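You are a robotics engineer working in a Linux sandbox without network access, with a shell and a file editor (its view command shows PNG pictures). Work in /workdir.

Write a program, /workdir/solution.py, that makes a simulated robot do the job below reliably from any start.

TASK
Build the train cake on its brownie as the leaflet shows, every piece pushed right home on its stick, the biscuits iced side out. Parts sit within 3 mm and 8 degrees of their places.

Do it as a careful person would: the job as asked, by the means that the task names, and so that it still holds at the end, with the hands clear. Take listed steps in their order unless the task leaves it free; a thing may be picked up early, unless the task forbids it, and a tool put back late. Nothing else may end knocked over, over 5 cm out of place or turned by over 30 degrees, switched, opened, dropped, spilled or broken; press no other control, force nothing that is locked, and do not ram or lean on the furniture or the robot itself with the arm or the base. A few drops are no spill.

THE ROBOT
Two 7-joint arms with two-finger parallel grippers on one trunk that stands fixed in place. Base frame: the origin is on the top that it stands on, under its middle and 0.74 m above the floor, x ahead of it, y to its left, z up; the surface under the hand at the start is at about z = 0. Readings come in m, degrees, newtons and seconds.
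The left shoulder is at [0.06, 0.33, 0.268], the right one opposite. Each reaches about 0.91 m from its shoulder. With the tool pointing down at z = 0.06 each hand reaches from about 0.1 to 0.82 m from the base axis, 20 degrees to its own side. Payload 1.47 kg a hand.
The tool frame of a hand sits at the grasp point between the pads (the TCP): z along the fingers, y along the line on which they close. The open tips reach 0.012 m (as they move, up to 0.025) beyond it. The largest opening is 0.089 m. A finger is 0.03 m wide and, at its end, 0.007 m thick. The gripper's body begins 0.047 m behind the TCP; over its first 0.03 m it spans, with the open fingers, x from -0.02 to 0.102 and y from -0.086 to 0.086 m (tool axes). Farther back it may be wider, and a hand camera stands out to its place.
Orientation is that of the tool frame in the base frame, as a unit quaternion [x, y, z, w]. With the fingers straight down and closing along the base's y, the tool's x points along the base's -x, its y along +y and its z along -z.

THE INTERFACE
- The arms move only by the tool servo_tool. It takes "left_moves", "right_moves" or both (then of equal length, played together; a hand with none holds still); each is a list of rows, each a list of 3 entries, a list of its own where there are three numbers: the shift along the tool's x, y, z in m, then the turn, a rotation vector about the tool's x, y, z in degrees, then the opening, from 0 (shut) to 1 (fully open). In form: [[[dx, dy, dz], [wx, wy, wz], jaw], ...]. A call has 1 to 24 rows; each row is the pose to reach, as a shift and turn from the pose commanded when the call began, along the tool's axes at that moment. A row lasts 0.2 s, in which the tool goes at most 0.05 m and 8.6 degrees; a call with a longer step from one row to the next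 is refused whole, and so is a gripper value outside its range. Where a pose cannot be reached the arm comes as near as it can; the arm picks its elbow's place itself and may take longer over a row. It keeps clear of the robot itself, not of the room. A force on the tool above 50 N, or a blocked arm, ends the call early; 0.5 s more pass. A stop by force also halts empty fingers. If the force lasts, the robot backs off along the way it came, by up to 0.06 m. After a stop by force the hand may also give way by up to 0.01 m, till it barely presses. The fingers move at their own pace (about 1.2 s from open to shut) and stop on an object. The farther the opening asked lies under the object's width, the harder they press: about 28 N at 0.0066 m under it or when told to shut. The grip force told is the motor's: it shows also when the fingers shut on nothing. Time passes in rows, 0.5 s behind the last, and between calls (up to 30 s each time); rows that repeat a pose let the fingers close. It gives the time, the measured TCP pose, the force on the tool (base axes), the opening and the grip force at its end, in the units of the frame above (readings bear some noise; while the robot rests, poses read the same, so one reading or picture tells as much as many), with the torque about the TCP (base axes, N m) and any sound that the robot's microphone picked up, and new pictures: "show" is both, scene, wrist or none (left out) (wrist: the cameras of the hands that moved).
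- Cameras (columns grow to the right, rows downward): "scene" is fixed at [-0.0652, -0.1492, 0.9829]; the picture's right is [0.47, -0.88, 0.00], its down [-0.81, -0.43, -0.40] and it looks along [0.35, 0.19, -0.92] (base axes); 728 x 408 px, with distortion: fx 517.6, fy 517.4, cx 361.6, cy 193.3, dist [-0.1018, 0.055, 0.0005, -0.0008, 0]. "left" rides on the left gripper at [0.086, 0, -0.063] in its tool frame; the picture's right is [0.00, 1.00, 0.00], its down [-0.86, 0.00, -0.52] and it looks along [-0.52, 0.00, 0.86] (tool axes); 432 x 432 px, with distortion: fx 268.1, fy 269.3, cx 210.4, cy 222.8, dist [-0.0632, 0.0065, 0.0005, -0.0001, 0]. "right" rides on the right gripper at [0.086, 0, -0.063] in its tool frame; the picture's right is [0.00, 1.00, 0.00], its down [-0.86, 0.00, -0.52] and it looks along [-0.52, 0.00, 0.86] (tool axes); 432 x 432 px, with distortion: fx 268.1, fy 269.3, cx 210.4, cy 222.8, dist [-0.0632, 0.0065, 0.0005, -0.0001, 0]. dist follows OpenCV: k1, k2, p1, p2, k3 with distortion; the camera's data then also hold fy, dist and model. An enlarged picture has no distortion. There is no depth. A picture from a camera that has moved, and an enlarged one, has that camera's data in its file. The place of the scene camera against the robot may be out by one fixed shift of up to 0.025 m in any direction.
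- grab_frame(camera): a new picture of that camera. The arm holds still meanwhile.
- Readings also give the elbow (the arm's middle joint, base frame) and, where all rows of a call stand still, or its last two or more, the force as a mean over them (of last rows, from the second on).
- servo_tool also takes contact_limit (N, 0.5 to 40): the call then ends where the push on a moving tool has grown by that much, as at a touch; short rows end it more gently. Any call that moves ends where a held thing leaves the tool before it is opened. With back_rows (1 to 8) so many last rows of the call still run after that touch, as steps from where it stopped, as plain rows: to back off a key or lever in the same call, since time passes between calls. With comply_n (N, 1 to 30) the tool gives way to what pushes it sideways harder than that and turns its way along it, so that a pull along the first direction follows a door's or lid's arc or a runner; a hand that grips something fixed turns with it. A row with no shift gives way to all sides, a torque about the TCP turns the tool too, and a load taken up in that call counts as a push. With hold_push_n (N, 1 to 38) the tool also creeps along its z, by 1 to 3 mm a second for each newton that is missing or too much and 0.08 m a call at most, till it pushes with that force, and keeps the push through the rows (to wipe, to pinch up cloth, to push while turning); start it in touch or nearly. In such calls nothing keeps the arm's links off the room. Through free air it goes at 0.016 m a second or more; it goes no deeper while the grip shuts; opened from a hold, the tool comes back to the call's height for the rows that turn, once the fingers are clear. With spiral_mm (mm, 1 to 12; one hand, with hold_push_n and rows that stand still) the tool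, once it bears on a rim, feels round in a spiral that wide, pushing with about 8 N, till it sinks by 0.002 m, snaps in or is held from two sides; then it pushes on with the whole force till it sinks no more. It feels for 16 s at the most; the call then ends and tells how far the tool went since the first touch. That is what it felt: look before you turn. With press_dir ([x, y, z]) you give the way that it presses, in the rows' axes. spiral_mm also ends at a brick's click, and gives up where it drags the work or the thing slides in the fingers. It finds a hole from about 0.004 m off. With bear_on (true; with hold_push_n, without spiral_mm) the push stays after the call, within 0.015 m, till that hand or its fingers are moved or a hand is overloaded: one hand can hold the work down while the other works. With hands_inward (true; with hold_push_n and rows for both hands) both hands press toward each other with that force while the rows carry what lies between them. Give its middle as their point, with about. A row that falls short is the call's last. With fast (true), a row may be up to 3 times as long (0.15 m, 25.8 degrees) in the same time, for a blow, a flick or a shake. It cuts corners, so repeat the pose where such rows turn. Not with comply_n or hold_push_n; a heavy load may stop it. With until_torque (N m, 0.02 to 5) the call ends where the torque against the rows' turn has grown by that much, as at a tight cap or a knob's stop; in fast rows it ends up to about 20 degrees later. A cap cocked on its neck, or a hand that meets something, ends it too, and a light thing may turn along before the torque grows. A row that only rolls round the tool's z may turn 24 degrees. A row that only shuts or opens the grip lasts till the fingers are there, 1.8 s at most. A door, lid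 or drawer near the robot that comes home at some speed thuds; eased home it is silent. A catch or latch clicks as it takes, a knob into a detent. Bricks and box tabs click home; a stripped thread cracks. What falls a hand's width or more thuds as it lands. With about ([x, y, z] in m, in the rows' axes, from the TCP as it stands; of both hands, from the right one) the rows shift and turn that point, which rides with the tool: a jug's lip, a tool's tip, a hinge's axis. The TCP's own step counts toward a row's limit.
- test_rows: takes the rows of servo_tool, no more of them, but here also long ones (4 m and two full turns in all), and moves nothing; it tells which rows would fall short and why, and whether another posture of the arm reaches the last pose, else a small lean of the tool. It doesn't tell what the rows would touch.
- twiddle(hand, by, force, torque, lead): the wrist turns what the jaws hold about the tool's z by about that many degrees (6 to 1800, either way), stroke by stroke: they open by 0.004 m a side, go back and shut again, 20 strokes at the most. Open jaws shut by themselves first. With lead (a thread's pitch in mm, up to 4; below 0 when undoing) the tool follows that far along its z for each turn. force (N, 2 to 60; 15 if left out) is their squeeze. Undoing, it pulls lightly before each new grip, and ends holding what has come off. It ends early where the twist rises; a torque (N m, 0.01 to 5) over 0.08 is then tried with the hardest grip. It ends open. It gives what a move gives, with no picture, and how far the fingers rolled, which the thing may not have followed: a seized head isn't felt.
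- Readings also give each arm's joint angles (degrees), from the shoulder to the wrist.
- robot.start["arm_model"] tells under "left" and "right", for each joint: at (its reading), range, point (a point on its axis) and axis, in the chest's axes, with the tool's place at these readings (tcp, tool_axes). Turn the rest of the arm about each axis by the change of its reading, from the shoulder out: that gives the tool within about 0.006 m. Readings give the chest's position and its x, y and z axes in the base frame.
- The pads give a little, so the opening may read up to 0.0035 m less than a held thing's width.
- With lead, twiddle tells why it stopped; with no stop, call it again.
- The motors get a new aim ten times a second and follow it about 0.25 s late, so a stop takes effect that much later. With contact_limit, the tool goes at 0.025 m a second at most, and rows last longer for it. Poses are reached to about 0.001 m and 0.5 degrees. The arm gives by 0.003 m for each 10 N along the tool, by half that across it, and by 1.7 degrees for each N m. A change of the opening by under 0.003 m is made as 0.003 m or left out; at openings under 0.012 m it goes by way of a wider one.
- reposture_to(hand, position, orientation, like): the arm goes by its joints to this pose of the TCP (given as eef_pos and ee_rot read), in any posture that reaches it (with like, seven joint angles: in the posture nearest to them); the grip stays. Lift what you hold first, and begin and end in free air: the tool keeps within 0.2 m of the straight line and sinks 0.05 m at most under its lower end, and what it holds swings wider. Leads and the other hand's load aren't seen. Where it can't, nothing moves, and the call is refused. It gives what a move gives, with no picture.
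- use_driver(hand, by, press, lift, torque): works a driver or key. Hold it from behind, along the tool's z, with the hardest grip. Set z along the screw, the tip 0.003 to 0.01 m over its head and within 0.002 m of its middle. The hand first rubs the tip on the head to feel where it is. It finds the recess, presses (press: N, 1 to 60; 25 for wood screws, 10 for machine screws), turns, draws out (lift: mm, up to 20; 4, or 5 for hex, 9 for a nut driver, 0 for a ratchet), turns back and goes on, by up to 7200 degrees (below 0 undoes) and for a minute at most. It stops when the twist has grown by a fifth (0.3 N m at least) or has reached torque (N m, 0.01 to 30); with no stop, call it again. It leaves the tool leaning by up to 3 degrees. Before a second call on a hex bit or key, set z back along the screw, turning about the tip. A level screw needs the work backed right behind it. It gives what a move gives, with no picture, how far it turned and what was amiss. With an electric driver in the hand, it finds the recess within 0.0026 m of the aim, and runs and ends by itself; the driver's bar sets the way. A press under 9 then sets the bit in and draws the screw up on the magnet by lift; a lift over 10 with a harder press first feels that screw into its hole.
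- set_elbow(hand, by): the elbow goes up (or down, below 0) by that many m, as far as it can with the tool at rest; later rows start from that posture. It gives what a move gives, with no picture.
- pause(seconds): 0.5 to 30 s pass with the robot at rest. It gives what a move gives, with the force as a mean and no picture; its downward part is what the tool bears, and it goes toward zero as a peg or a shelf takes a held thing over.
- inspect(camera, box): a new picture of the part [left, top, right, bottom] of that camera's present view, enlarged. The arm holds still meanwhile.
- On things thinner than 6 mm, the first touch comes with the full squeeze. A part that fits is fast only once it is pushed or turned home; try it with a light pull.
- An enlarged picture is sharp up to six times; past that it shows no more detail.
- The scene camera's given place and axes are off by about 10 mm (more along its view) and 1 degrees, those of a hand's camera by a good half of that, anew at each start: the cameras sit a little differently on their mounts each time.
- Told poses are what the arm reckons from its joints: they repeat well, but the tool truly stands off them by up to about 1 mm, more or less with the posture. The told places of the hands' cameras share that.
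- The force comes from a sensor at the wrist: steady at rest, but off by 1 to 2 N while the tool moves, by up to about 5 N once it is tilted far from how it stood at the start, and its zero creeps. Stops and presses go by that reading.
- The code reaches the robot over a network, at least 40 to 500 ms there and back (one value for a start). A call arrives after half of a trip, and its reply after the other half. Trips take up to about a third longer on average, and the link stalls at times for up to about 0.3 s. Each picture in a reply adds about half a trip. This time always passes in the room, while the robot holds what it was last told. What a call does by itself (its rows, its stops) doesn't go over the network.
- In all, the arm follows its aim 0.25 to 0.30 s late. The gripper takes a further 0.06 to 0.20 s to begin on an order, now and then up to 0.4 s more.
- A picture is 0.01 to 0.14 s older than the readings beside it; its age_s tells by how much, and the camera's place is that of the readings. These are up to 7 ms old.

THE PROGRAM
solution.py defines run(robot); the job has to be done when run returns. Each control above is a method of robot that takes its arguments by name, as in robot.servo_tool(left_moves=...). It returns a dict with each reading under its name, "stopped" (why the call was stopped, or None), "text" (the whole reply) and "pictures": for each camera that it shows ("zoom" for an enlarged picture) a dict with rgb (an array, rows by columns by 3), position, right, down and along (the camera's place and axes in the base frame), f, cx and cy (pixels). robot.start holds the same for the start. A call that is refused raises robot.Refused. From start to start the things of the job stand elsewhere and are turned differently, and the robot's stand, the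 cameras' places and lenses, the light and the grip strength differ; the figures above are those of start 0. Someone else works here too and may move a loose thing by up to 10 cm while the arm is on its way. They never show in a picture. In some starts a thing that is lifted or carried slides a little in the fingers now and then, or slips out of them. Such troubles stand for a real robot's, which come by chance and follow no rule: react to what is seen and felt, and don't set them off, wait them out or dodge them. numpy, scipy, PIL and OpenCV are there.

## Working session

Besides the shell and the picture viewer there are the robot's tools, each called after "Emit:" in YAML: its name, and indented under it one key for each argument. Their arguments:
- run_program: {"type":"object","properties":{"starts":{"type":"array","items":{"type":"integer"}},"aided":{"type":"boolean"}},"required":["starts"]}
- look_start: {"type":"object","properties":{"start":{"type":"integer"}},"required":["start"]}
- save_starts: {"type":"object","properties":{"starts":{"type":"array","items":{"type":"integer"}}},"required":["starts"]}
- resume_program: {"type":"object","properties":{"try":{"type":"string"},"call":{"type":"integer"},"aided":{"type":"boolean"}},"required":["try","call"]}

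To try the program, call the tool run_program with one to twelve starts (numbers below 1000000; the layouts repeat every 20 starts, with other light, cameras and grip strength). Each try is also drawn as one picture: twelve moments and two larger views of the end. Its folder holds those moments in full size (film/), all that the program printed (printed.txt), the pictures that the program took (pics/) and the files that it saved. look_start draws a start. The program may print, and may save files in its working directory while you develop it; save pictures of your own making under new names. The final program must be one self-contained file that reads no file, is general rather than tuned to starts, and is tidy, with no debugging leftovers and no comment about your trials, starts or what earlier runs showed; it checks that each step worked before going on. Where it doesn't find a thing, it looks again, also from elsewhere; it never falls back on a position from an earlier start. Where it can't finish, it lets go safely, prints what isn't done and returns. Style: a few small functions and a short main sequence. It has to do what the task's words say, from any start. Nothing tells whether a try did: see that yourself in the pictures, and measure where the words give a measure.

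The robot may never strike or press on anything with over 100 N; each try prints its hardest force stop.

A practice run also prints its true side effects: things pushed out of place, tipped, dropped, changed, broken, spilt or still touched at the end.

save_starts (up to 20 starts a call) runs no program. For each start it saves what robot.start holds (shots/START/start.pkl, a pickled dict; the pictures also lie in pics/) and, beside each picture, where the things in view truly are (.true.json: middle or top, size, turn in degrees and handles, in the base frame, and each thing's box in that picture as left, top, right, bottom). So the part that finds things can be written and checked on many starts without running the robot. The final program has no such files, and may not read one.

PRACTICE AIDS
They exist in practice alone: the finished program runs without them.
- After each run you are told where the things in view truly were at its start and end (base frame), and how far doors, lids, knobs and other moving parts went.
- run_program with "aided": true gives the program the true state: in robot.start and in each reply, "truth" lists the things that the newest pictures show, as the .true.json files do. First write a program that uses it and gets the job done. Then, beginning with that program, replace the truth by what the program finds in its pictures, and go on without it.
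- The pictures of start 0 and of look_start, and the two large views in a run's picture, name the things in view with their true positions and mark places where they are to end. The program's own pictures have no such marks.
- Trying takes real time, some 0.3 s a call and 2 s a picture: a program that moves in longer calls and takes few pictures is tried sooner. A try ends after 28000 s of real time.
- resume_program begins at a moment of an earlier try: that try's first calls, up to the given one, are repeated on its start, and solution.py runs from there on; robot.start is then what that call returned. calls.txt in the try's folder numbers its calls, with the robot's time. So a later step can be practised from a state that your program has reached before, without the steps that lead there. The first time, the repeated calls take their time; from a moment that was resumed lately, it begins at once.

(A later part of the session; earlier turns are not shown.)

```bash
cd /workdir; cat src/c_vision.py src/d_arm.py
```

```text
# ---------------------------------------------------------------- seeing

# Hue, its half width, and the ranges of saturation and value.
PAINTS = {'white': (0, 190, -1, 0.1, 0.28, 9), 'dark': (0, 190, -1, 9, -1, 0.33), 'hole': (0, 190, -1, 9, -1, 0.33),
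          'brown': (355, 33, 0.045, 9, -1, 0.68), 'blue': (215, 14, 0.14, 9, 0.1, 9), 'tan': (33, 7.5, 0.11, 9, 0.07, 9),
          'green': (128, 28, 0.14, 9, 0.08, 9), 'yellow': (54, 16, 0.12, 9, 0.2, 9), 'red': (0, 11, 0.17, 9, 0.15, 9),
          'pink': (338, 22, 0.06, 0.38, 0.42, 9), 'orange': (23.5, 6.5, 0.16, 9, 0.35, 9),
          'wafer': (34, 6, 0.2, 9, 0.07, 9), 'glass': (205, 25, 0.04, 0.45, 0.25, 9), 'pale': (0, 190, -1, 0.4, -1, 9)}


def hues(tones):
    return cv2.cvtColor(np.maximum((tones / 16) ** 2 - 6, 0.5) / 255, cv2.COLOR_RGB2HSV)


def has_paint(hsv, paint):
    """How well colours agree with a paint, from 0 to 1."""
    hue, width, s0, s1, v0, v1 = PAINTS[paint]
    h, s, v = np.moveaxis(hsv, -1, 0)
    margins = [(width - abs((h - hue + 180) % 360 - 180)) / (2 + width / 4),
               (s - s0) * 16, (s1 - s) * 12, (v - v0) * 10, (v1 - v) * 10]
    return np.prod([np.clip(margin + 0.5, 0, 1) for margin in margins], axis=0)


def white_balance(picture):
    """Channel gains that make the commonest colour, that of the table and the boards, grey."""
    rgb = cv2.blur(picture['rgb'][:280], (5, 5)).reshape(-1, 3).astype(float) + 1
    shares = (rgb / rgb.mean(1, keepdims=True))[(rgb.mean(1) > 70) & (rgb.max(1) < 245)]
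    return 1 / np.median(shares, axis=0)


def camera_pose(picture):
    axes = np.array([picture['right'], picture['down'], picture['along']]).T
    return pose(picture['position'], Rotation.from_matrix(axes).as_matrix())


def sample(image, uv):
    rows = uv.reshape(len(uv), -1, 2).astype(np.float32)
    found = cv2.remap(image, rows, None, cv2.INTER_LINEAR, borderMode=cv2.BORDER_REPLICATE)
    return found.reshape(uv.shape[:-1] + image.shape[2:])


class View:
    """A picture of a hand camera, freed of distortion and colour cast, with the hand that stands in it."""

    def __init__(self, picture, eye, balance, hand):
        rgb, self.f, self.middle = picture['rgb'], picture['f'], np.array([picture['cx'], picture['cy']]) - 0.5
        if 'dist' in picture:
            K = np.array([[self.f, 0, self.middle[0]], [0, self.f, self.middle[1]], [0, 0, 1]])
            told = K + np.diag([0, picture['fy'] - self.f, 0])
            rgb = cv2.undistort(rgb, told, np.array(picture['dist']), None, K)
        self.tone = cv2.GaussianBlur(np.sqrt(rgb * balance + 6, dtype=np.float32) * 16, (0, 0), 0.7)
        self.told, self.hand, self.masks = camera_pose(picture), hand, {}
        self.T = self.told @ eye

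    @property
    def eye(self):
        return self.T[:3, 3]

    def project(self, points):
        seen = apply(inv(self.T), points)
        return self.middle + self.f * seen[..., :2] / np.maximum(seen[..., 2:], MM)

    def painted(self, paint, uv):
        """How well the picture agrees with a paint at these pixels, from 0 to 1."""
        if paint not in self.masks:
            self.masks[paint] = (255 * has_paint(hues(self.tone), paint)).astype(np.uint8)
        return sample(self.masks[paint], uv) / 255

    def frames(self, uv):
        return ((uv > 4) & (uv < np.array(self.tone.shape[1::-1]) - 5)).all(-1)

    def shows(self, points, others):
        """Which points lie in the picture, hidden neither by the hand nor by the other things."""
        shown = self.frames(self.project(points))
        for thing in [*self.hand, *others]:
            rays, toward = points - self.eye, thing.centre - self.eye
            near = shown & (toward @ toward - (unit(rays) @ toward) ** 2 < thing.shape.radius ** 2)
            if near.any():
                shown[near] = thing.cast(self.eye, rays[near])[0] > 0.995
        return shown


def visible_edges(thing, view, others):
    """The thing's edge points that a view shows, their directions, and the paints on either side."""
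    points, tangents = thing.shape.outline(apply(inv(thing.T), view.eye))
    points, tangents = apply(thing.T, points), tangents @ thing.T[:3, :3].T
    sideways = np.cross(unit(points - view.eye), tangents)
    keep = view.shows(points, others) & (np.linalg.norm(sideways, axis=1) > 0.3)
    points, tangents, sideways = points[keep], tangents[keep], unit(sideways[keep]) * 0.4 * MM
    (near, left), (far, right) = [thing.cast(view.eye, unit(points + s - view.eye)) for s in (-sideways, sideways)]
    keep = np.maximum(near, far) > np.linalg.norm(points - view.eye, axis=1) - 1.2 * MM
    keep &= (left != right) | (not thing.shape.smooth)
    return points[keep], tangents[keep], left[keep], right[keep]


def match_edges(view, points, tangents, left, right, reach):
    """Looks across each edge point for the step between its paints. Gives directions, offsets (px) and weights."""
    uv = view.project(points)
    along = unit(view.project(points + 1e-4 * tangents) - uv)
    normal = along[:, ::-1] * [-1, 1]
    span = max(2, reach * view.f / np.median(np.linalg.norm(points - view.eye, axis=1)))
    steps = np.arange(-int(2 * span) - 6, int(2 * span) + 7) / 2
    lines = uv[:, None] + steps[:, None] * normal[:, None]
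    tones = sum(sample(view.tone, lines + k * along[:, None]) for k in (-1.5, 0, 1.5)) / 3
    hsv, agree = hues(tones), np.zeros((len(uv), len(steps) - 8))
    for paint in {*left, *right} - {''}:
        i = (left == paint) | (right == paint)
        mask, on_left, on_right = has_paint(hsv[i], paint), (left[i] == paint)[:, None], (right[i] == paint)[:, None]
        before, after = mask[:, :-8], mask[:, 8:]
        agree[i] += (1 * on_left - on_right) * (before - after) + 0.3 * before * after * (on_left & on_right | (paint == 'pale'))
    agree = np.clip(agree, -0.12, 1) + 0.15
    slope = np.linalg.norm(tones[:, 4:-2] - tones[:, 2:-4], axis=2)
    a, b, c, steps = slope[:, :-2], slope[:, 1:-1], slope[:, 2:], steps[4:-4]
    merit = np.minimum(b, 25) * agree * ((b >= a) & (b > c)) * np.exp(-0.6 * (steps / span) ** 2)
    best = np.arange(len(uv)), merit.argmax(1)
    offset = steps[best[1]] + 0.25 * (a - c)[best] / np.minimum((a - 2 * b + c)[best], -1e-6)
    weight = np.clip((b[best] - 2) / 8, 0, 1) * (merit[best] > 0) * agree[best]
    return normal, np.where(weight > 0, offset, 0), weight


def edge_misses(thing, view, others, reach):
    """For each edge point: how it moves with the thing and with the camera, its miss (m), weight and agreement."""
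    points, *edges = visible_edges(thing, view, others)
    if len(points) < 5:
        return np.zeros((0, 15))
    normal, offset, weight = match_edges(view, points, *edges, reach)
    seen = apply(inv(view.T), points)
    miss = offset * seen[:, 2] / view.f
    push = np.c_[normal, -(normal * seen[:, :2]).sum(1) / seen[:, 2]]
    outward = push @ view.T[:3, :3].T
    agrees = (weight > 0.1) & ((abs(miss) < 0.6 * MM) | (abs(offset) < 0.7))
    return np.c_[outward, np.cross(points - thing.T[:3, 3], outward), -push, -np.cross(seen, push), miss, weight, agrees]


def fit(thing, views, others, doubt, reaches, axes=np.eye(3), calibrate=False):
    """Moves a thing till its edges lie on those in the views. Gives it and the share of edges that agree.

    doubt holds how far it may be off, in mm along and degrees about the axes; reaches, how far (mm) each round
    looks. With calibrate, the camera's place on its hand is fitted too, and the views are moved with it.
    """
    both, prior, T = np.kron(np.eye(2), axes), np.diag([1e3 if calibrate else 1e16] * 12), thing.T
    prior[:6, :6] = both @ np.diag((doubt * np.repeat([MM, np.pi / 180], 3)) ** -2.0) @ both.T
    for reach in np.array(reaches) * MM:
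        table = np.vstack([np.zeros((0, 15))] + [edge_misses(thing.at(T), view, others, reach) for view in views])
        J, (miss, weight, agrees), x = table[:, :12], table[:, 12:].T, np.zeros(12)
        pull = prior @ np.r_[(thing.T - T)[:3, 3], rotvec(thing.T[:3, :3] @ inv(T[:3, :3])), np.zeros(6)]
        for width in np.array([1.5, 0.8, 0.5, 0.4, 0.4]) * reach:
            trust = weight / (1 + ((miss - J @ x) / width) ** 2) ** 2 / max(0.5 * MM, reach / 3) ** 2
            x = np.linalg.solve(prior + J.T @ (J * trust[:, None]), pull + J.T @ (trust * miss))
        T = pose(T[:3, 3] + x[:3], Rotation.from_rotvec(x[3:6]).as_matrix() @ T[:3, :3])
        for view in views * calibrate:
            view.T = view.T @ pose(x[6:9], Rotation.from_rotvec(x[9:]).as_matrix())
    return thing.at(T), agrees.sum() / max(len(agrees), min(len(thing.points) / 4, 100))


def fan(view, thing, n):
    """A square of n by n rays from the camera that covers a thing."""
    grid, (u, v) = np.linspace(-1.15, 1.15, n) * thing.shape.radius, across(unit(thing.centre - view.eye))
    return (thing.centre - view.eye + grid[:, None, None] * u + grid[:, None] * v).reshape(-1, 3)


def right_way_round(thing, views, others):
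    """How much better the colours suit a thing than the same thing flipped, where the two differ; from -1 to 1."""
    rival, votes = thing.at(thing.T @ thing.kind.flips[-1]), [0] * 8
    for view in views:
        rays = fan(view, thing, 120)
        (depth, paints), (_, rivals) = thing.cast(view.eye, rays), rival.cast(view.eye, rays)
        differ = np.flatnonzero((paints != rivals) & (paints != '') & (rivals != ''))
        points = view.eye + rays[differ] * depth[differ, None]
        shown = view.shows(points, others)
        for pair in set(zip(paints[differ][shown], rivals[differ][shown])):
            uv = view.project(points[shown & (paints[differ] == pair[0]) & (rivals[differ] == pair[1])])
            votes.extend(view.painted(pair[0], uv) - view.painted(pair[1], uv))
    return np.mean(votes)


def roll_by_holes(T, view):
    """The boiler's pose, rolled till its top holes lie on the dark spots in a view, and how dark these are."""
    t = 2 * np.pi * spaced(12, 1)
    rings = MM * np.array([[[x, 0, 25.8] + r * (np.cos(t) * EX + np.sin(t) * EY) for x in (27, -27)] for r in (1.8, 4.8)])
    rolls = np.linspace(-25, 25, 101)
    tones = [sample(view.tone, view.project(apply(T @ turn(EX, roll), rings)))[..., 1] for roll in rolls]
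    contrasts = np.array([np.mean(1 - hole.mean(1) / np.median(rim, 1)) for hole, rim in tones])
    roll = np.average(rolls, weights=np.maximum(contrasts - contrasts.max() + 0.2, 0))
    return T @ turn(EX, roll), contrasts.max()


def likeness(thing, views, others, shifts=np.zeros((1, 3))):
    """How well the views' colours agree with the thing, from -1 to 1, for each shift of it."""
    n = 26 if len(shifts) > 1 else 64
    sums = np.zeros((4, len(shifts)))
    for view in views:
        rays = fan(view, thing, n)
        depth, paints = thing.cast(view.eye, rays)
        on = paints != ''
        near = cv2.dilate(on.reshape(n, n).astype(np.uint8), np.ones((n // 7 | 1,) * 2)).ravel() > 0
        points = view.eye + rays * np.where(on, depth, 1)[:, None]
        shown = near & view.shows(points, others)
        moved = view.project(thing.centre + shifts) - view.project(thing.centre)
        for paint in set(paints[shown]) - {'hole', 'pale'}:
            uv = view.project(points[shown & (paints == paint)]) + moved[:, None]
            weight = view.frames(uv) * (np.mean(paints[on] == paint) ** -0.35 if paint else 1) / n ** 2
            row = 0 if paint else 2
            sums[row] += (weight * view.painted(paint or thing.kind.paint, uv)).sum(1)
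            sums[row + 1] += weight.sum(1)
    return sums[0] / (sums[1] + 0.06) - 0.7 * sums[2] / (sums[3] + 0.01)


def refine(guess, views, others):
    """Fits a resting thing from a rough guess, both ways round. Gives the better and its merit, from 0 to 1."""
    reaches = np.clip(0.45 * min(guess.shape.high - guess.shape.low) / MM, 4, 12) * np.array([1, 1, 0.7, 0.5, 0.3])
    reaches = np.r_[reaches, 1.2, 0.7]
    finds = [fit(guess.at(guess.T @ flip), views, others, (8, 8, 3, 4, 4, 15), reaches) for flip in guess.kind.flips]
    finds = [(thing, np.sqrt(quality * max(0, likeness(thing, views, others)[0]))) for thing, quality in finds]
    finds.sort(key=lambda find: -find[1])
    if len(views) < 5 and finds[0][1] > .3: note('      flips', *[f[1] for f in finds], right_way_round(finds[0][0], views, others))
    close = len(finds) > 1 and finds[1][1] > 0.8 * finds[0][1]
    return finds[1 if close and right_way_round(finds[0][0], views, others) < 0 else 0]


def seeds(kind, rest, views, others, middle, span):
    """The places, within span of the middle, where the views agree best on the paint that the kind shows from above."""
    centre, paint = apply(rest, kind.heart), kind.icing if kind.icing and rest[2, 2] > 0.99 else kind.paint
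    step = kind.shape.radius / 6
    x, y = np.meshgrid(*[np.arange(m - s, m + s, step) for m, s in zip(middle, span)])
    points = np.c_[x.ravel(), y.ravel(), np.full(x.size, centre[2])]
    painted, seen = np.zeros((2, x.size))
    for view in views:
        uv = view.project(points.reshape(x.shape + (3,)))
        shown = view.shows(points, [])
        painted, seen = painted + shown * view.painted(paint, uv).ravel(), seen + shown
    share = painted / (seen + 0.7)
    for thing in others:
        share[share > 0.1] *= thing.distance(points[share > 0.1]) > 3 * MM
    share = cv2.GaussianBlur(share.reshape(x.shape), (0, 0), 2.2)
    peaks = np.flatnonzero((share == cv2.dilate(share, np.ones((7, 7)))) & (share > 0.08))
    return points[peaks[np.argsort(-share.flat[peaks])[:12]]]


def facing(views, point, count):
    """The views that show a point best."""
    framing = [view for view in views if view.shows(point[None], [])[0]]
    return sorted(framing, key=lambda view: np.linalg.norm(view.eye - point))[:count]


def likeliest(guess, views, yaws, step):
    """A guess at each yaw, shifted to where it suits the views' colours best, with its likeness; the best first."""
    shifts, tries = np.array(list(itertools.product(range(-4, 5), range(-4, 5), [0]))) * step, []
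    for yaw in yaws:
        turned = guess.at(pose(guess.heart) @ turn(EZ, yaw) @ pose(-guess.heart) @ guess.T)
        likes = likeness(turned, views, [], shifts)
        tries.append((turned.at(pose(shifts[likes.argmax()]) @ turned.T), likes.max()))
    return sorted(tries, key=lambda guess: -guess[1])


def sharpest(guesses, views, others):
    """Of several rough guesses at one thing, the one whose edges suit the views best."""
    guesses = [likeliest(guess, views, [0], guess.shape.radius / 25)[0][0] for guess in guesses]
    return max(guesses, key=lambda guess: fit(guess, views, others, (8, 8, 3, 4, 4, 15), (5, 4, 2.5, 1.2))[1])


def search(kind, views, others, middle=(0.38, 0), span=(0.28, 0.58), enough=0.53):
    """Looks for a kind of thing in its ways of resting, till a find has enough merit. Gives the best and its merit.

    A later, less usual way of resting has to suit the views clearly better than an earlier one.
    """
    best = None, 0
    for rest in kind.rests:
        rival = 1.12 * best[1]
        guesses, yaws = [], range(0, 360, 360 if kind.round and abs(rest[2, 2]) > 0.99 else 20)
        for seed in seeds(kind, rest, views, others, middle, span):
            guess, near = Thing(kind.shape, pose(seed - apply(rest, kind.heart)) @ rest, kind), facing(views, seed, 5)
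            guess, *turned = [guess for guess, _ in likeliest(guess, near, yaws, kind.shape.radius / 7)[:7]]
            guess, like = likeliest(guess, near, (-10, -5, 0, 5, 10), kind.shape.radius / 25)[0]
            if like > 0.2 and not guess.overlaps(others):
                guesses.append((like, [guess] + turned, near))
        for _, turned, near in sorted(guesses, key=lambda guess: -guess[0])[:4]:
            guess = sharpest(turned, near, others)
            thing, merit = refine(guess, facing(views, guess.centre, 8), others)
            merit *= np.interp(abs(thing.heart - guess.heart)[2] / MM, (6, 14), (1, 0.7))
            if merit > max(best[1], rival) and not thing.overlaps(others):
                best = thing, merit
        if best[1] > enough:
            break
    return best


def search_brownie(views, others):
    """Looks for the brownie by the outline of its blue track. Gives the best find and its merit."""
    corner, step, finds = np.array([0.05, -0.5, 0.012]), 2 * MM, [(None, 0)]
    points = corner + step * np.stack(np.meshgrid(range(300), range(500), [0]), -1)[:, :, 0]
    for view in views:
        uv = view.project(points)
        blue = (view.painted('blue', uv) * view.frames(uv) > 0.5).astype(np.uint8)
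        blue = cv2.morphologyEx(blue, cv2.MORPH_CLOSE, np.ones((9, 9)))
        for contour in cv2.findContours(blue, cv2.RETR_EXTERNAL, cv2.CHAIN_APPROX_SIMPLE)[0]:
            middle, sides, angle = cv2.minAreaRect(contour)
            if abs(np.sort(sides) * step - (0.149, 0.238)).max() < 0.03:
                T = pose(np.r_[corner[:2] + np.array(middle) * step, 0]) @ turn(EZ, angle + 90 * np.argmax(sides))
                finds.append(refine(Thing(CHASSIS.shape, T, CHASSIS), views, others))
    return max(finds, key=lambda find: find[1])


def find_board(wheel, views, others):
    """The board in whose holder a large wheel stands."""
    x, y, _ = -wheel.T[:3, 2]
    T = pose(wheel.T[:3, 3] * [1, 1, 0]) @ turn(EZ, np.degrees(np.arctan2(y, x))) @ shift(80, 0, 0)
    views = facing(views, T[:3, 3], 8)
    finds = [fit(Thing(board_shape(side), T), views, others, (5, 5, 1, 0.3, 0.3, 4), (8, 6, 4, 3, 2, 1)) for side in (1, -1)]
    board, quality = max(finds, key=lambda find: find[1])
    return board.at(upright(board.T)), quality


# ---------------------------------------------------------------- the arms

class Trouble(Exception):
    """A step did not go as planned."""


class Moved(Trouble):
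    """A thing is no longer where it was seen."""


def hand_pose(position, azimuth, tilt=0):
    """Fingers down, the camera on the side of the azimuth, the hand leaning toward it by tilt."""
    return pose(position) @ turn(EZ, azimuth) @ turn(EY, tilt) @ turn(EX, 180)


def between(A, B, step):
    """Poses on the straight way from A to B, close enough together to be rows."""
    distance, degrees = apart(A, B)
    n = int(max(distance / step, degrees / 8)) + 1
    spin = rotvec(A[:3, :3].T @ B[:3, :3])
    return [pose(A[:3, 3] + (B - A)[:3, 3] * t, A[:3, :3] @ Rotation.from_rotvec(spin * t).as_matrix())
            for t in np.arange(1, n + 1) / n]


class Arm:
    """One arm with its camera. It may carry a load: a thing, held at a pose in the tool's frame."""

    def __init__(self, robot, side):
        self.robot, self.side, self.read = robot, side, robot.start
        self.column = np.array(robot.start['arm_model'][side]['point'][0]) * [1, 1, 0]
        self.sign = np.sign(self.column[1])
        self.aim, self.jaw = self.T, float(self.get('opening'))
        self.lens = robot.start['pictures'][side]
        self.mount = pose(CAMERA, (inv(self.T) @ camera_pose(self.lens))[:3, :3])
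        self.eye, self.balance, self.biases = np.eye(4), None, []
        self.load, self.held, self.width, self.refused = None, None, None, []
        self.parking = hand_pose(self.column + [0.15, self.sign * 0.32, 0.3], self.sign * 60)

    def call(self, control, **arguments):
        try:
            return getattr(self.robot, control)(**arguments)
        except self.robot.Refused as refusal:
            raise Trouble(str(refusal))

    def get(self, name):
        return np.array(self.read[f'{self.side}_{name}'])

    @property
    def T(self):
        return pose(self.get('eef_pos'), Rotation.from_quat(self.get('ee_rot')).as_matrix())

    def gripping(self):
        """Whether the fingers press on something. A light grip may not show in every reading."""
        for _ in range(4):
            if self.get('grasp_force') > 0.6:
                return True
            self.rest()
        return False

    def steady_grip(self):
        """Waits till the fingers stand still, and gives their mean force then."""
        readings = []
        while len(readings) < 12 and (len(readings) < 4 or np.ptp(readings[-4:], axis=0)[0] > 0.5 * MM):
            self.rest()
            readings.append((self.get('opening'), self.get('grasp_force')))
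        note('  grip', self.jaw * 1e3, *['%.1f/%.1f' % (a * 1e3, b) for a, b in readings])
        return np.mean(readings[-4:], axis=0)[1]

    def bulk(self):
        """Points on the hand and its load in the tool's frame, with their margins."""
        points, margins = hand_points(self.jaw)
        if self.load is None:
            return points, margins
        extra = self.load.at(self.held).points[::4]
        return np.r_[points, extra], np.r_[margins, np.full(len(extra), MM)]

    def strain(self, poses):
        """A rough measure of how awkward each tool pose is for this arm; infinite where it is of no use."""
        x, z, position = poses[..., :3, 0], poses[..., :3, 2], poses[..., :3, 3]
        lean = np.degrees(np.arccos(np.clip(-z[..., 2], -1, 1)))
        out = (position - 0.247 * z - self.column)[..., :2]
        side = (x + x[..., 2:] * (z - EZ) / (1.001 - z[..., 2:]))[..., :2]
        roll = np.degrees(np.arccos(np.clip((unit(side) * unit(out)).sum(-1), -1, 1)))
        out = np.linalg.norm(out, axis=-1)
        strain = (lean / 25) ** 2 + (roll / 125) ** 6 + (np.maximum(0.21 - out, 0) / 0.019) ** 2 + (out / 0.6) ** 4
        berth = np.linalg.norm((position - self.column * [1, -1, 1])[..., :2], axis=-1)
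        strain += (np.maximum(0.27 - berth, 0) / 0.025) ** 2
        useless = (lean > 72) | (roll > 165) | (out < 0.17) | (out > 0.72) | (berth < 0.2)
        for T in self.refused:
            useless |= (np.linalg.norm(position - T[:3, 3], axis=-1) < 0.025) & (x @ T[:3, 0] + z @ T[:3, 2] > 1.985)
        return np.where(useless, np.inf, strain)

    def bearing(self, position):
        x, y, _ = position - self.column
        return turn(EZ, np.degrees(np.arctan2(y, x)))

    def wrist(self, T):
        """The tool's lean and roll as seen from the arm's column; the last joint ends at a half turn of roll."""
        axes = (self.bearing(T[:3, 3]).T @ T)[:3, :3]
        lean = unit(np.cross(-EZ, axes[:, 2])) * np.arccos(np.clip(-axes[2, 2], -1, 1))
        x, y, _ = Rotation.from_rotvec(-lean).apply(axes[:, 0])
        return np.append(lean, np.degrees(np.arctan2(y, x)))

    def route(self, A, B, height):
        """Up from A, across at that height, keeping off the arm's own column, and down to B."""
        ends = np.array([np.r_[T[:2, 3] - self.column[:2], max(T[2, 3], height), self.wrist(T)] for T in (A, B)])
        nearest = min(0.3, *np.hypot(ends[:, 0], ends[:, 1]))
        way = []
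        for q in np.linspace(*ends, 7):
            q[:2] *= max(1, nearest / np.hypot(*q[:2]))
            lean = pose(0, Rotation.from_rotvec(q[3:6]).as_matrix())
            way.append(pose(self.column + q[:3]) @ self.bearing(self.column + q[:3]) @ lean @ hand_pose(0, q[6]))
        return way + [B]

    def rows(self, way):
        rows, last = [], np.zeros(3)
        for S in inv(self.aim) @ np.array(way):
            spin = np.degrees(rotvec(S[:3, :3]))
            last = min(spin, spin - 360 * unit(spin), key=lambda same: np.linalg.norm(same - last))
            rows.append([S[:3, 3].tolist(), last.tolist(), min(self.jaw / FULL_OPENING, 1)])
        return {f'{self.side}_moves': rows}

    def reaches(self, way):
        return 'fall short' not in self.call('test_rows', **self.rows(way))['text']

    def send(self, poses, **options):
        self.read = self.call('servo_tool', **self.rows(poses), **options)
        stopped = self.read['stopped'] or (None if within(self.T, poses[-1], 8, 4) else 'the arm fell short')
        self.aim = self.T if stopped else poses[-1]
        if self.load:
            self.load.T = self.T @ self.held
        return stopped

    def move(self, *way, step=None, **options):
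        """Goes through the poses and comes to rest. A soft load that only seems to have left is carried on."""
        step = step or (0.025 if self.load else 0.04)
        poses = [T for A, B in zip((self.aim,) + way, way) for T in between(A, B, step)] + [way[-1]] * 2
        for _ in range(len(poses) + 5):
            part, poses = poses[:24], poses[24:]
            stopped = self.send(part, **options)
            if stopped and 'left the tool' in stopped and (self.load is None or self.gripping()):
                poses = part[np.argmin([np.dot(apart(self.T, T), (400, 1)) for T in part]):] + poses
            elif stopped or not poses:
                break
        if stopped:
            self.refused += [way[-1]] * any(word in stopped for word in ('fell short', 'passed its limit', 'blocked'))
            raise Trouble(stopped)

    def set_jaw(self, opening):
        self.jaw = min(opening, FULL_OPENING)
        self.send([self.aim])

    def rest(self):
        self.read = self.call('pause', seconds=0.5)

    def look(self, thing=None):
        """A view from the hand's camera; if a thing is given, enlarged round it."""
        if thing is None:
            picture = self.call('grab_frame', camera=self.side)['pictures'][self.side]
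        else:
            size, f = self.lens['rgb'].shape[0], self.lens['f']
            x, y, depth = apply(inv(self.T @ self.mount @ self.eye), thing.centre)
            half = int(np.clip(f * (thing.shape.radius + 0.015) / depth, size / 10, size / 2))
            u, v = np.clip([self.lens['cx'] + f * x / depth, self.lens['cy'] + f * y / depth], half, size - half)
            box = [int(u) - half, int(v) - half, int(u) + half, int(v) + half]
            picture = self.call('inspect', camera=self.side, box=box)['pictures']['zoom']
        if self.balance is None:
            self.balance = white_balance(picture)
        hand = [Thing(hand_shape(float(self.get('opening'))), self.T)]
        if self.load not in (None, thing):
            hand.append(self.load.at(self.load.T))
        self.biases.append(picture['position'] - apply(self.T, CAMERA))  # the camera's told place against the tool's
        picture = dict(picture, position=picture['position'] - np.median(self.biases, axis=0))
        return View(picture, self.eye, self.balance, hand)

    def viewpoint(self, target, azimuth, tilt, distance):
        """The tool pose that shows the target in the part of the picture which the fingers leave free."""
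        T = hand_pose(0, azimuth, tilt)
        return pose(target - apply(T @ self.mount, unit(np.array([0, -0.23, 1])) * distance)) @ T
```

```bash
cd /workdir; cat src/e_scene.py src/f_plan.py
```

```text
# ---------------------------------------------------------------- what stands where

SURE, CLEAR = 0.42, 0.6  # the merits from which a find is believed, and from which no better one is looked for


def clearance(poses, bulk, things, enough=0.03, fatal=0):
    """How near (m, between fatal and enough) the bulk comes to the table and the things at these tool poses."""
    poses, (points, margins) = np.array(poses), bulk
    points = (points @ poses[:, :3, :3].transpose(0, 2, 1) + poses[:, None, :3, 3]).reshape(-1, 3)
    margins = np.tile(margins, len(poses))
    least, squares = min(enough, (points[:, 2] - margins).min()), (points * points).sum(1)
    for thing in things:
        shape, centre = thing.shape, thing.centre
        near = np.flatnonzero(squares - 2 * points @ centre + centre @ centre < (shape.radius + margins + least) ** 2)
        local = apply(inv(thing.T), points[near])
        inside = (abs(local - shape.centre) - (shape.high - shape.low) / 2).max(1) < margins[near] + least
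        if least > fatal and inside.any():
            least = min(least, (shape.distance(local[inside]) - margins[near[inside]]).min())
    return least


class Scene:
    """The two arms and all things on the table. The train is the brownie, followed by the pieces on it."""

    def __init__(self, robot):
        self.arms = [Arm(robot, 'left'), Arm(robot, 'right')]
        self.wall = Thing(wall_shape(), shift(645, 0, 0))
        self.fixed, self.loose, self.train = [Thing(stand_shape(), LEVEL), self.wall], [], []

    def others(self, *but):
        but += tuple(arm.load for arm in self.arms)
        return [thing for thing in self.train + self.loose + self.fixed if thing not in but]

    def holder(self, piece):
        return next((arm for arm in self.arms if arm.load is piece), None)

    def put(self, thing, T):
        """Notes a thing's place; the brownie takes its pieces along."""
        for piece in self.train[1:] if thing.kind is CHASSIS else []:
            piece.T = T @ inv(thing.T) @ piece.T
        thing.T = T

    def accept(self, thing, found, views):
        """Notes a find. A thing with a front is set the right way round, by the views and by what was known there."""
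        T, front = found.T, thing.kind.front
        if front is not None:
            same = (T[:3, :3] @ front) @ (thing.T[:3, :3] @ front) * (apart(T, thing.T)[0] < 15 * MM)
            evidence = min(thing.evidence, 0.35) * same + right_way_round(found, views, self.others(thing))
            note('    evidence', thing.evidence, same, evidence)
            T, thing.evidence = T @ thing.kind.flips[int(evidence < 0)], abs(evidence)
        self.put(thing, T)

    def way(self, arm, T):
        """A way for the hand to a pose, high enough to pass over everything."""
        bulk = arm.bulk()
        for height in (0.19, 0.22, 0.25, 0.28, 0.31, 0.34, 0.37):
            way = arm.route(arm.aim, T, height)
            lowest = min(apply(pose_, bulk[0])[:, 2].min() for pose_ in way[:-1])
            if lowest > 0.168 and clearance(way[1:-2], bulk, self.fixed[1:]) > 0.02:
                break
        return way

    def make_room(self, arm=None):
        """Parks all other arms."""
        for other in self.arms:
            if other is not arm and apart(other.aim, other.parking)[0] > 0.05:
                other.move(*self.way(other, other.parking))

    def rise(self, arm):
        """Lifts a hand over everything, slanting outward if the robot's own body is in the way."""
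        for x, y in ((0, 0), (70, 0), (0, 70 * arm.sign), (70, 70 * arm.sign)):
            T = shift(x, y, max(0, 200 - arm.aim[2, 3] / MM)) @ arm.aim
            clear = x == y == 0 or clearance(between(arm.aim, T, 0.02), arm.bulk(), self.others()) > 0
            if clear and arm.reaches([T]):
                return arm.move(T)

    def reaches(self, arm, *poses):
        self.make_room(arm)
        if arm.reaches(self.way(arm, poses[0]) + list(poses[1:])):
            return True
        arm.refused.append(poses[-1])
        return False

    def travel(self, arm, T):
        self.make_room(arm)
        arm.move(*self.way(arm, T))

    def glance(self, arm, target, azimuth, tilt, distance):
        """A view of the target from as near to that viewpoint as the arm gets."""
        with contextlib.suppress(Trouble):
            self.travel(arm, arm.viewpoint(np.array(target), arm.sign * azimuth, tilt, distance))
        return arm.look()

    def circle(self, target, distance, count, thing=None):
        """Brings a hand to a few viewpoints round the target, well apart, and yields its arm at each."""
        arms = [arm for arm in self.arms if arm.load] or sorted(self.arms, key=lambda arm: -arm.sign * target[1])
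        taken, others = [], self.others(thing) if thing else []
        for arm in arms:
            poses = np.array([arm.viewpoint(target, azimuth, tilt, distance)
                              for azimuth in range(0, 360, 20) for tilt in (18, 0)])
            for strain, T in sorted(zip(arm.strain(poses) + [0, 3] * 18, poses), key=lambda option: option[0]):
                eye = (T @ arm.mount)[:3, 3]
                ray = (target - eye)[None]
                if (len(taken) < count and strain < np.inf and all(unit(ray) @ other < 0.72 for other in taken)
                        and all(other.cast(eye, ray)[0] > 0.93 for other in others)
                        and clearance([T, lifted(T, 0.05)], arm.bulk(), self.others()) > 0.02 and self.reaches(arm, T)):
                    taken.append(unit(ray)[0])
                    self.travel(arm, T)
                    yield arm
            if len(taken) > 1:
                break

    def sweep(self):
        """Views of the whole table."""
        return [arm.look() for y in (0.42, 0.15, -0.15, -0.42) for x in (0.24, 0.45)
                for arm in self.circle(np.array([x, y, 0.02]), 0.37, 2)]

    def calibrate(self, arm):
        """Finds the brownie, and from several views of it how the camera truly sits on the hand."""
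        for y in (0, 0.08, -0.08, 0.18, -0.18, 0):
            views = [self.glance(arm, [0.29, y, 0], 0, 5, 0.4)]
            brownie, merit = search_brownie(views, [])
            if merit < SURE:
                continue
            target = brownie.centre * [1, 1, 0.4]
            views += [self.glance(arm, target, *angles, 0.32) for angles in ((-100, 5), (-45, -35), (10, 20), (75, 5))]
            brownie, _ = fit(brownie, views, [], (20, 20, 2, 0.5, 0.5, 10), (10, 8, 6, 4, 3), calibrate=True)
            brownie = brownie.at(upright(refine(brownie, views, [])[0].T))
            brownie, quality = fit(brownie, views, [], (20, 20, 2, 0.5, 0.5, 10), (3, 2, 1.5, 1, 0.7), calibrate=True)
            note('calibrated', arm.side, quality, brownie, (inv(views[0].told) @ views[0].T)[:3, 3] * 1e3)
            if quality > 0.5:
                arm.eye, self.train = inv(views[0].told) @ views[0].T, [brownie]
                return views
        raise Trouble('the brownie is not to be seen')

    def survey(self, kinds):
        """Finds the brownie, the leaflet, the boards and all pieces."""
        views = []
        for arm in self.arms:
            views += self.calibrate(arm)
            views += [self.glance(arm, [x, arm.sign * y, 0], azimuth, 14, 0.37) for x, y, azimuth in
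                      ((0.27, 0.19, 0), (0.38, 0.29, -90), (0.33, 0.36, -15), (0.38, 0.27, 80))]
        leaflet, merit = search(LEAFLET, views, self.others())
        if merit < 0.33:
            views += [self.glance(self.arms[1], [0.48, y, 0.05], -20, -45, 0.4) for y in (0, -0.2)]
            leaflet, merit = search(LEAFLET, views, self.others())
        if merit > 0.33:
            sheet, _ = fit(Thing(leaflet_shape(3), leaflet.T), views, self.train, (10, 10, 2, 1, 1, 5), (12, 8, 5, 3, 2, 1))
            self.fixed.append(Thing(leaflet_shape(40), sheet.T))
            self.wall.T = pose([sheet.T[0, 3] + 0.21, 0, 0])
        note('leaflet', merit, leaflet)
        swept = False
        for kind in sorted(kinds, key=PLAINEST_FIRST.index):
            piece, merit = search(kind, views, self.others())
            if merit < SURE and not swept:
                views, swept = views + self.sweep(), True
                piece, merit = search(kind, views, self.others())
            note('found', kind.name, merit, piece)
            if piece is None:
                raise Trouble(f'no {kind.name} is to be seen')
            self.accept(piece, piece, facing(views, piece.centre, 8))
            if kind is LARGE:
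                board, quality = find_board(piece, views, self.others() + [piece])
                self.fixed += [board] * int(quality > 0.25)
                note('board', quality, board)
            self.loose.append(piece)

    def recheck(self, thing, views):
        """Corrects a thing's place from the views; tells whether it is there."""
        others = self.others(thing)
        found, merit = refine(thing, views, others)
        if merit < CLEAR and thing.kind is not CHASSIS:
            found, merit = max((found, merit), search(thing.kind, views, others, thing.heart[:2], (0.04, 0.04), CLEAR),
                               key=lambda find: find[1])
        note('  recheck', thing.kind.name, merit, found, thing)
        there = merit > SURE and not found.overlaps([other for other in self.loose if other is not thing])
        if there:
            self.accept(thing, found, views)
        return there

    def locate(self, thing):
        """Looks at a thing from nearby. If it is gone, looks round its last place, then over the whole table.

        Returns wide views of its surroundings.
        """
        phantoms, brownie = [], thing.kind is CHASSIS
        for attempt in range(4):
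            pairs = [(arm.look(), arm.look(thing)) for arm in self.circle(thing.centre, 0.33 if brownie else 0.25, 2 + attempt // 2, thing)]
            if self.recheck(thing, [close for _, close in pairs]):
                if thing.kind.front is not None and thing.evidence < 0.2:
                    self.accept(thing, thing, [arm.look(thing) for arm in self.circle(thing.centre, 0.25, 5, thing)])
                return [wide for wide, _ in pairs]
            phantoms += [thing.at(thing.T)] * (attempt > 0)
            others, middle = self.others(thing, *self.train * brownie) + phantoms, thing.centre
            views = self.sweep() if attempt == 1 else [arm.look() for arm in self.circle(middle, 0.38, 3)]
            found, merit = (search_brownie(views, others) if brownie else search(thing.kind, views, others)
                            if attempt == 1 else search(thing.kind, views, others, middle[:2], (0.18, 0.18)))
            note('  search', thing.kind.name, merit, found)
            if merit > 0.3:
                self.accept(thing, found, views)
        raise Trouble(f'the {thing.kind.name} is not to be seen')

    def confirm(self, thing, view):
        """A thing's place, slightly corrected from one view. Raises Moved if it should show there and doesn't."""
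        others = self.others(thing)
        shown = view.shows(thing.points, others)
        if shown.mean() < 0.4 and shown.sum() < 300:
            return thing.T
        found, quality = fit(thing, [view], others, (1.5, 1.5, 1, 1.5, 1.5, 2), (4, 3, 2, 1.2, 0.7))
        note('  confirm', thing.kind.name, quality, found, thing)
        if quality < 0.3 or apart(found.T, thing.T)[0] > 5 * MM:
            dump(view, [found], others)
            raise Moved(f'the {thing.kind.name} has been moved')
        return found.T

    def locate_with_neighbours(self, piece):
        """Locates a piece, and any thing that should show near it but has been moved."""
        views = self.locate(piece)
        for thing in self.train[:1] + self.loose:
            view = max(views, key=lambda view: view.shows(thing.points[::7], self.others(thing)).mean())
            try:
                if np.linalg.norm(thing.centre - piece.centre) < thing.shape.radius + 0.2:
                    self.confirm(thing, view)
            except Moved:
                self.locate(thing)


# ---------------------------------------------------------------- choosing how to hold a piece

Plan = collections.namedtuple('Plan', 'arm grasp places')


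class Stop:
    """Where a piece is taken or left: poses that are equally good, and the straight way out along an axis.

    The fingers open there by gap (mm), and may reach under the piece by so many mm. A piece that is in the hand
    already has its grasp, and is allowed some slack.
    """

    def __init__(self, scene, piece, places, gap, under, axis=EZ, travel=0):
        holder = scene.holder(piece)
        self.arms, self.slack = ([holder], 2 * MM) if holder else (scene.arms, 0)
        self.grasps = [Grasp(inv(holder.held), holder.width, 0)] if holder else piece.kind.grasps
        self.piece, self.places, self.obstacles = piece, np.array(places), scene.others(piece)
        self.gap, self.axis, self.travel = gap * MM, axis, travel * MM
        self.poses = self.places @ np.array([grasp.T for grasp in self.grasps])[:, None]
        self.crowds = np.full(self.poses.shape[:2], -1.0)
        floors = (self.places[:, 2, :3] @ piece.at(LEVEL).points.T).min(1) - under * MM + self.places[:, 2, 3]
        tips = np.array([[[x, y * grasp.width / MM, finger_reach(grasp.width / MM)] for x in (-15, 15) for y in (-0.5, 0.5)]
                         for grasp in self.grasps]) * MM
        lowest = np.einsum('gpi,gti->gpt', self.poses[..., 2, :3], tips).min(2) + self.poses[..., 2, 3]
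        self.crowds[lowest < floors - self.slack] = np.inf

    def path(self, T):
        """The tool's poses: clear of the stick with the piece, clear of the piece without it, and at the place."""
        return pose(self.axis * (self.travel + 5 * MM)) @ T, T @ shift(0, 0, -45), T

    def crowding(self, g, p):
        """A cost for how near the hand comes to other things on its ways in and out; infinite if it touches."""
        out, back, T = self.path(self.poses[g, p])
        width = self.grasps[g].width
        empty, shut = hand_points(width + self.gap), hand_points(width - 2 * MM * self.piece.kind.soft)
        sliding = [T @ shift(0, 0, -mm) for mm in (9, 18, 30)]
        if not self.slack and clearance([T] + sliding, empty, [self.piece.at(self.places[p])], enough=MM) <= 0:
            return np.inf
        least = np.inf
        for bulk, poses in ((empty, [T]), (shut, [T]), (empty, sliding + [lifted(back, h) for h in (0, 0.04, 0.1)]),
                            (shut, [lifted(out, h) for h in (0, 0.012, 0.03, 0.06, 0.11)])):
            least = min(least, clearance(poses, bulk, self.obstacles, enough=8 * MM, fatal=-self.slack))
            if least < -self.slack:
                return np.inf
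        return 3 * np.exp(-least / (1.5 * MM)) + 8 * self.blind(T, self.places[p])

    def blind(self, T, place):
        """Whether other things hide from the camera the hole that a piece's own stick goes into."""
        eye, hole = apply(T, CAMERA), apply(place, self.travel * EZ + np.array([[15, 0, -16], [-15, 0, -16]]) * MM)
        return self.piece.kind.pegged and self.travel > 0 and any(
            thing.cast(eye, hole - eye)[0].min() < 1 for thing in self.obstacles)


def choose(scene, *stops):
    """The easiest arm and grasp that serve at all stops, with the piece's place at each; None if there is none."""
    arms, grasps_ = stops[0].arms, stops[0].grasps
    base, reached, strains = np.array([grasp.cost for grasp in grasps_]), set(), None
    for _ in range(7000):
        strains = strains or [np.array([arm.strain(stop.poses) for arm in arms]) for stop in stops]
        costs = [strain + np.maximum(stop.crowds, 0) for strain, stop in zip(strains, stops)]
        totals = base + sum(cost.min(2) for cost in costs)
        a, g = np.unravel_index(totals.argmin(), totals.shape)
        if totals[a, g] == np.inf:
            break
        picks = [(stop, cost[a, g].argmin()) for stop, cost in zip(stops, costs)]
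        unseen = [(stop, p) for stop, p in picks if stop.crowds[g, p] < 0]
        untried = [(stop, p) for stop, p in picks if (a, g, stop, p) not in reached]
        if unseen:
            stop, p = unseen[-1]
            stop.crowds[g, p] = stop.crowding(g, p)
        elif untried:
            stop, p = untried[-1]
            out, back, T = stop.path(stop.poses[g, p])
            if scene.reaches(arms[a], lifted(out, 0.03), out, back, T):
                reached.add((a, g, stop, p))
            else:
                note('  refused', arms[a].side, T)
                strains = None
        else:
            note('plan', arms[a].side, totals[a, g], 'grasp', base[g], 'strain', [s[a, g, p] for s, (_, p) in zip(strains, picks)],
                 'crowd', [stop.crowds[g, p] for stop, p in picks], 'checks', _, *[stop.poses[g, p] for stop, p in picks])
            return Plan(arms[a], grasps_[g], [stop.places[p] for stop, p in picks])
    note('no plan', len(stops), _)
    return None


def taking(scene, piece):
    """The piece where it lies. If it seems to be sunk a little into the ground, it is set on top."""
    sunk = -clearance([LEVEL], (piece.points, np.zeros(len(piece.points))), scene.others(piece), 0, -3 * MM)
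    return Stop(scene, piece, piece.kind.alike(lifted(piece.T, sunk * (sunk < 3 * MM))), 11, 0)


def seating(scene, piece, step, short=0):
    """The piece on its stick, so many mm short of its seat."""
    seat = step.base(scene).T @ step.seat @ shift(0, 0, short)
    stop = Stop(scene, piece, piece.kind.alike(seat), 6, 30, seat[:3, 2], step.travel - short)
    stop.crowds[[grasp.cost >= TURNING for grasp in stop.grasps]] = np.inf
    return stop


def roomy_spots(scene, piece):
    """Three new level spots for a piece, on the boards or the bare table, with much room round them."""
    def room(free):
        return cv2.distanceTransform(np.pad(free, 1).astype(np.uint8), cv2.DIST_L2, 5)[1:-1, 1:-1] * step

    step, eye, spots = 5 * MM, np.array([0.35, 0, 50]), [piece.centre]
    floor = np.stack(np.meshgrid(np.arange(0.2, 0.56, step), np.arange(-0.52, 0.52, step), [0]), -1)[:, :, 0]
    depths = [thing.cast(eye, floor.reshape(-1, 3) - eye)[0] for thing in scene.others(piece)]
    heights = np.maximum(1 - np.min(depths, axis=0), 0).reshape(floor.shape[:2]) * eye[2]
    floor[..., 2] = (heights > 4 * MM) * 8 * MM
    level = np.maximum(room(heights < 4 * MM), room(abs(heights - 8 * MM) < 3 * MM)) > piece.shape.radius
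    clear = np.minimum(room(heights < 11 * MM), 0.08)
    lane = np.where(floor[..., 1] > 0, np.roll(clear, -20, 0), np.roll(clear, 20, 0))  # for a hand that leans outward
    merit = level * (clear + piece.kind.pegged * np.minimum(lane, clear)) - 0.06 * np.linalg.norm(floor - piece.centre, axis=2)
    for _ in range(3):
        merit[np.linalg.norm(floor - spots[-1], axis=2) < 0.05] = -1
        spots.append(floor.reshape(-1, 3)[merit.argmax()])
    return spots[1:]


def laying(scene, piece, rest, yaws):
    """The piece just above a roomy spot, to rest there in that way, at one of the yaws (90 is outward)."""
    rest = pose([0, 0, 6 * MM - piece.at(rest).points[:, 2].min()] - piece.at(rest).centre * [1, 1, 0]) @ rest
    places = [T for spot in roomy_spots(scene, piece) for yaw in yaws
              for T in piece.kind.alike(pose(spot) @ turn(EZ, np.sign(spot[1] + 1e-9) * yaw) @ rest, 180)]
    return Stop(scene, piece, places, 6, 6)


def choose_laying(scene, piece, *before):
    """A plan that ends with the piece laid down: in its usual way and with its top outward, if it can be."""
    ways = itertools.product(piece.kind.rests, ([90], [60, 120], [-90, -60, -120]))
    return next(filter(None, (choose(scene, *before, laying(scene, piece, *way)) for way in ways)), None)


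def pushes(scene, piece):
    """Level shifts that a piece is free to make, those toward a roomy spot first."""
    points, spots = piece.points[::3] + 3 * MM * EZ, roomy_spots(scene, piece) - piece.centre
    shifts = [turn(EZ, angle)[:3, 0] * 45 * MM for angle in range(0, 360, 15)]
    free = [push for push in shifts
            if clearance(between(LEVEL, pose(push), 0.008), (points, 0 * points[:, 0]), scene.others(piece)) > 0]
    return sorted(free, key=lambda push: np.linalg.norm(spots - push, axis=1).min())


def choose_push(scene, piece):
    """An arm, its way with the fingers shut, from above down behind a piece and on, and the piece's shift; or None."""
    shut, points = hand_points(0), piece.points
    for push in pushes(scene, piece):
        ahead, options = unit(push), []
        for arm, azimuth, tilt, aside in itertools.product(scene.arms, range(0, 360, 90), (0, 25, -25), (0, 7, -7)):
            T = hand_pose(0, np.degrees(np.arctan2(ahead[1], ahead[0])) + azimuth, tilt)
            hand = apply(T, shut[0])
            tips = hand[hand[:, 2] < hand[:, 2].min() + np.ptp(points[:, 2])]
            T = pose(piece.heart - tips.mean(0) + np.cross(EZ, ahead) * aside * MM) @ T
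            tips += T[:3, 3]
            T = pose(ahead * ((points @ ahead).min() - (tips @ ahead).max() - 5 * MM)) @ T
            T = lifted(T, points[:, 2].min() + 4 * MM - tips[:, 2].min())
            options.append((arm.strain(T) + abs(aside), arm, [lifted(T, 0.1), T, pose(push + ahead * 5 * MM) @ T]))
        for strain, arm, way in sorted(options, key=lambda option: option[0]):
            down, along = between(*way[:2], 0.02), between(*way[1:], 0.01)
            if (strain < np.inf and clearance(down, shut, scene.others()) > 0
                    and clearance(along, shut, scene.others(piece)) > 0 and scene.reaches(arm, *way)):
                return arm, way, push
    return None
```

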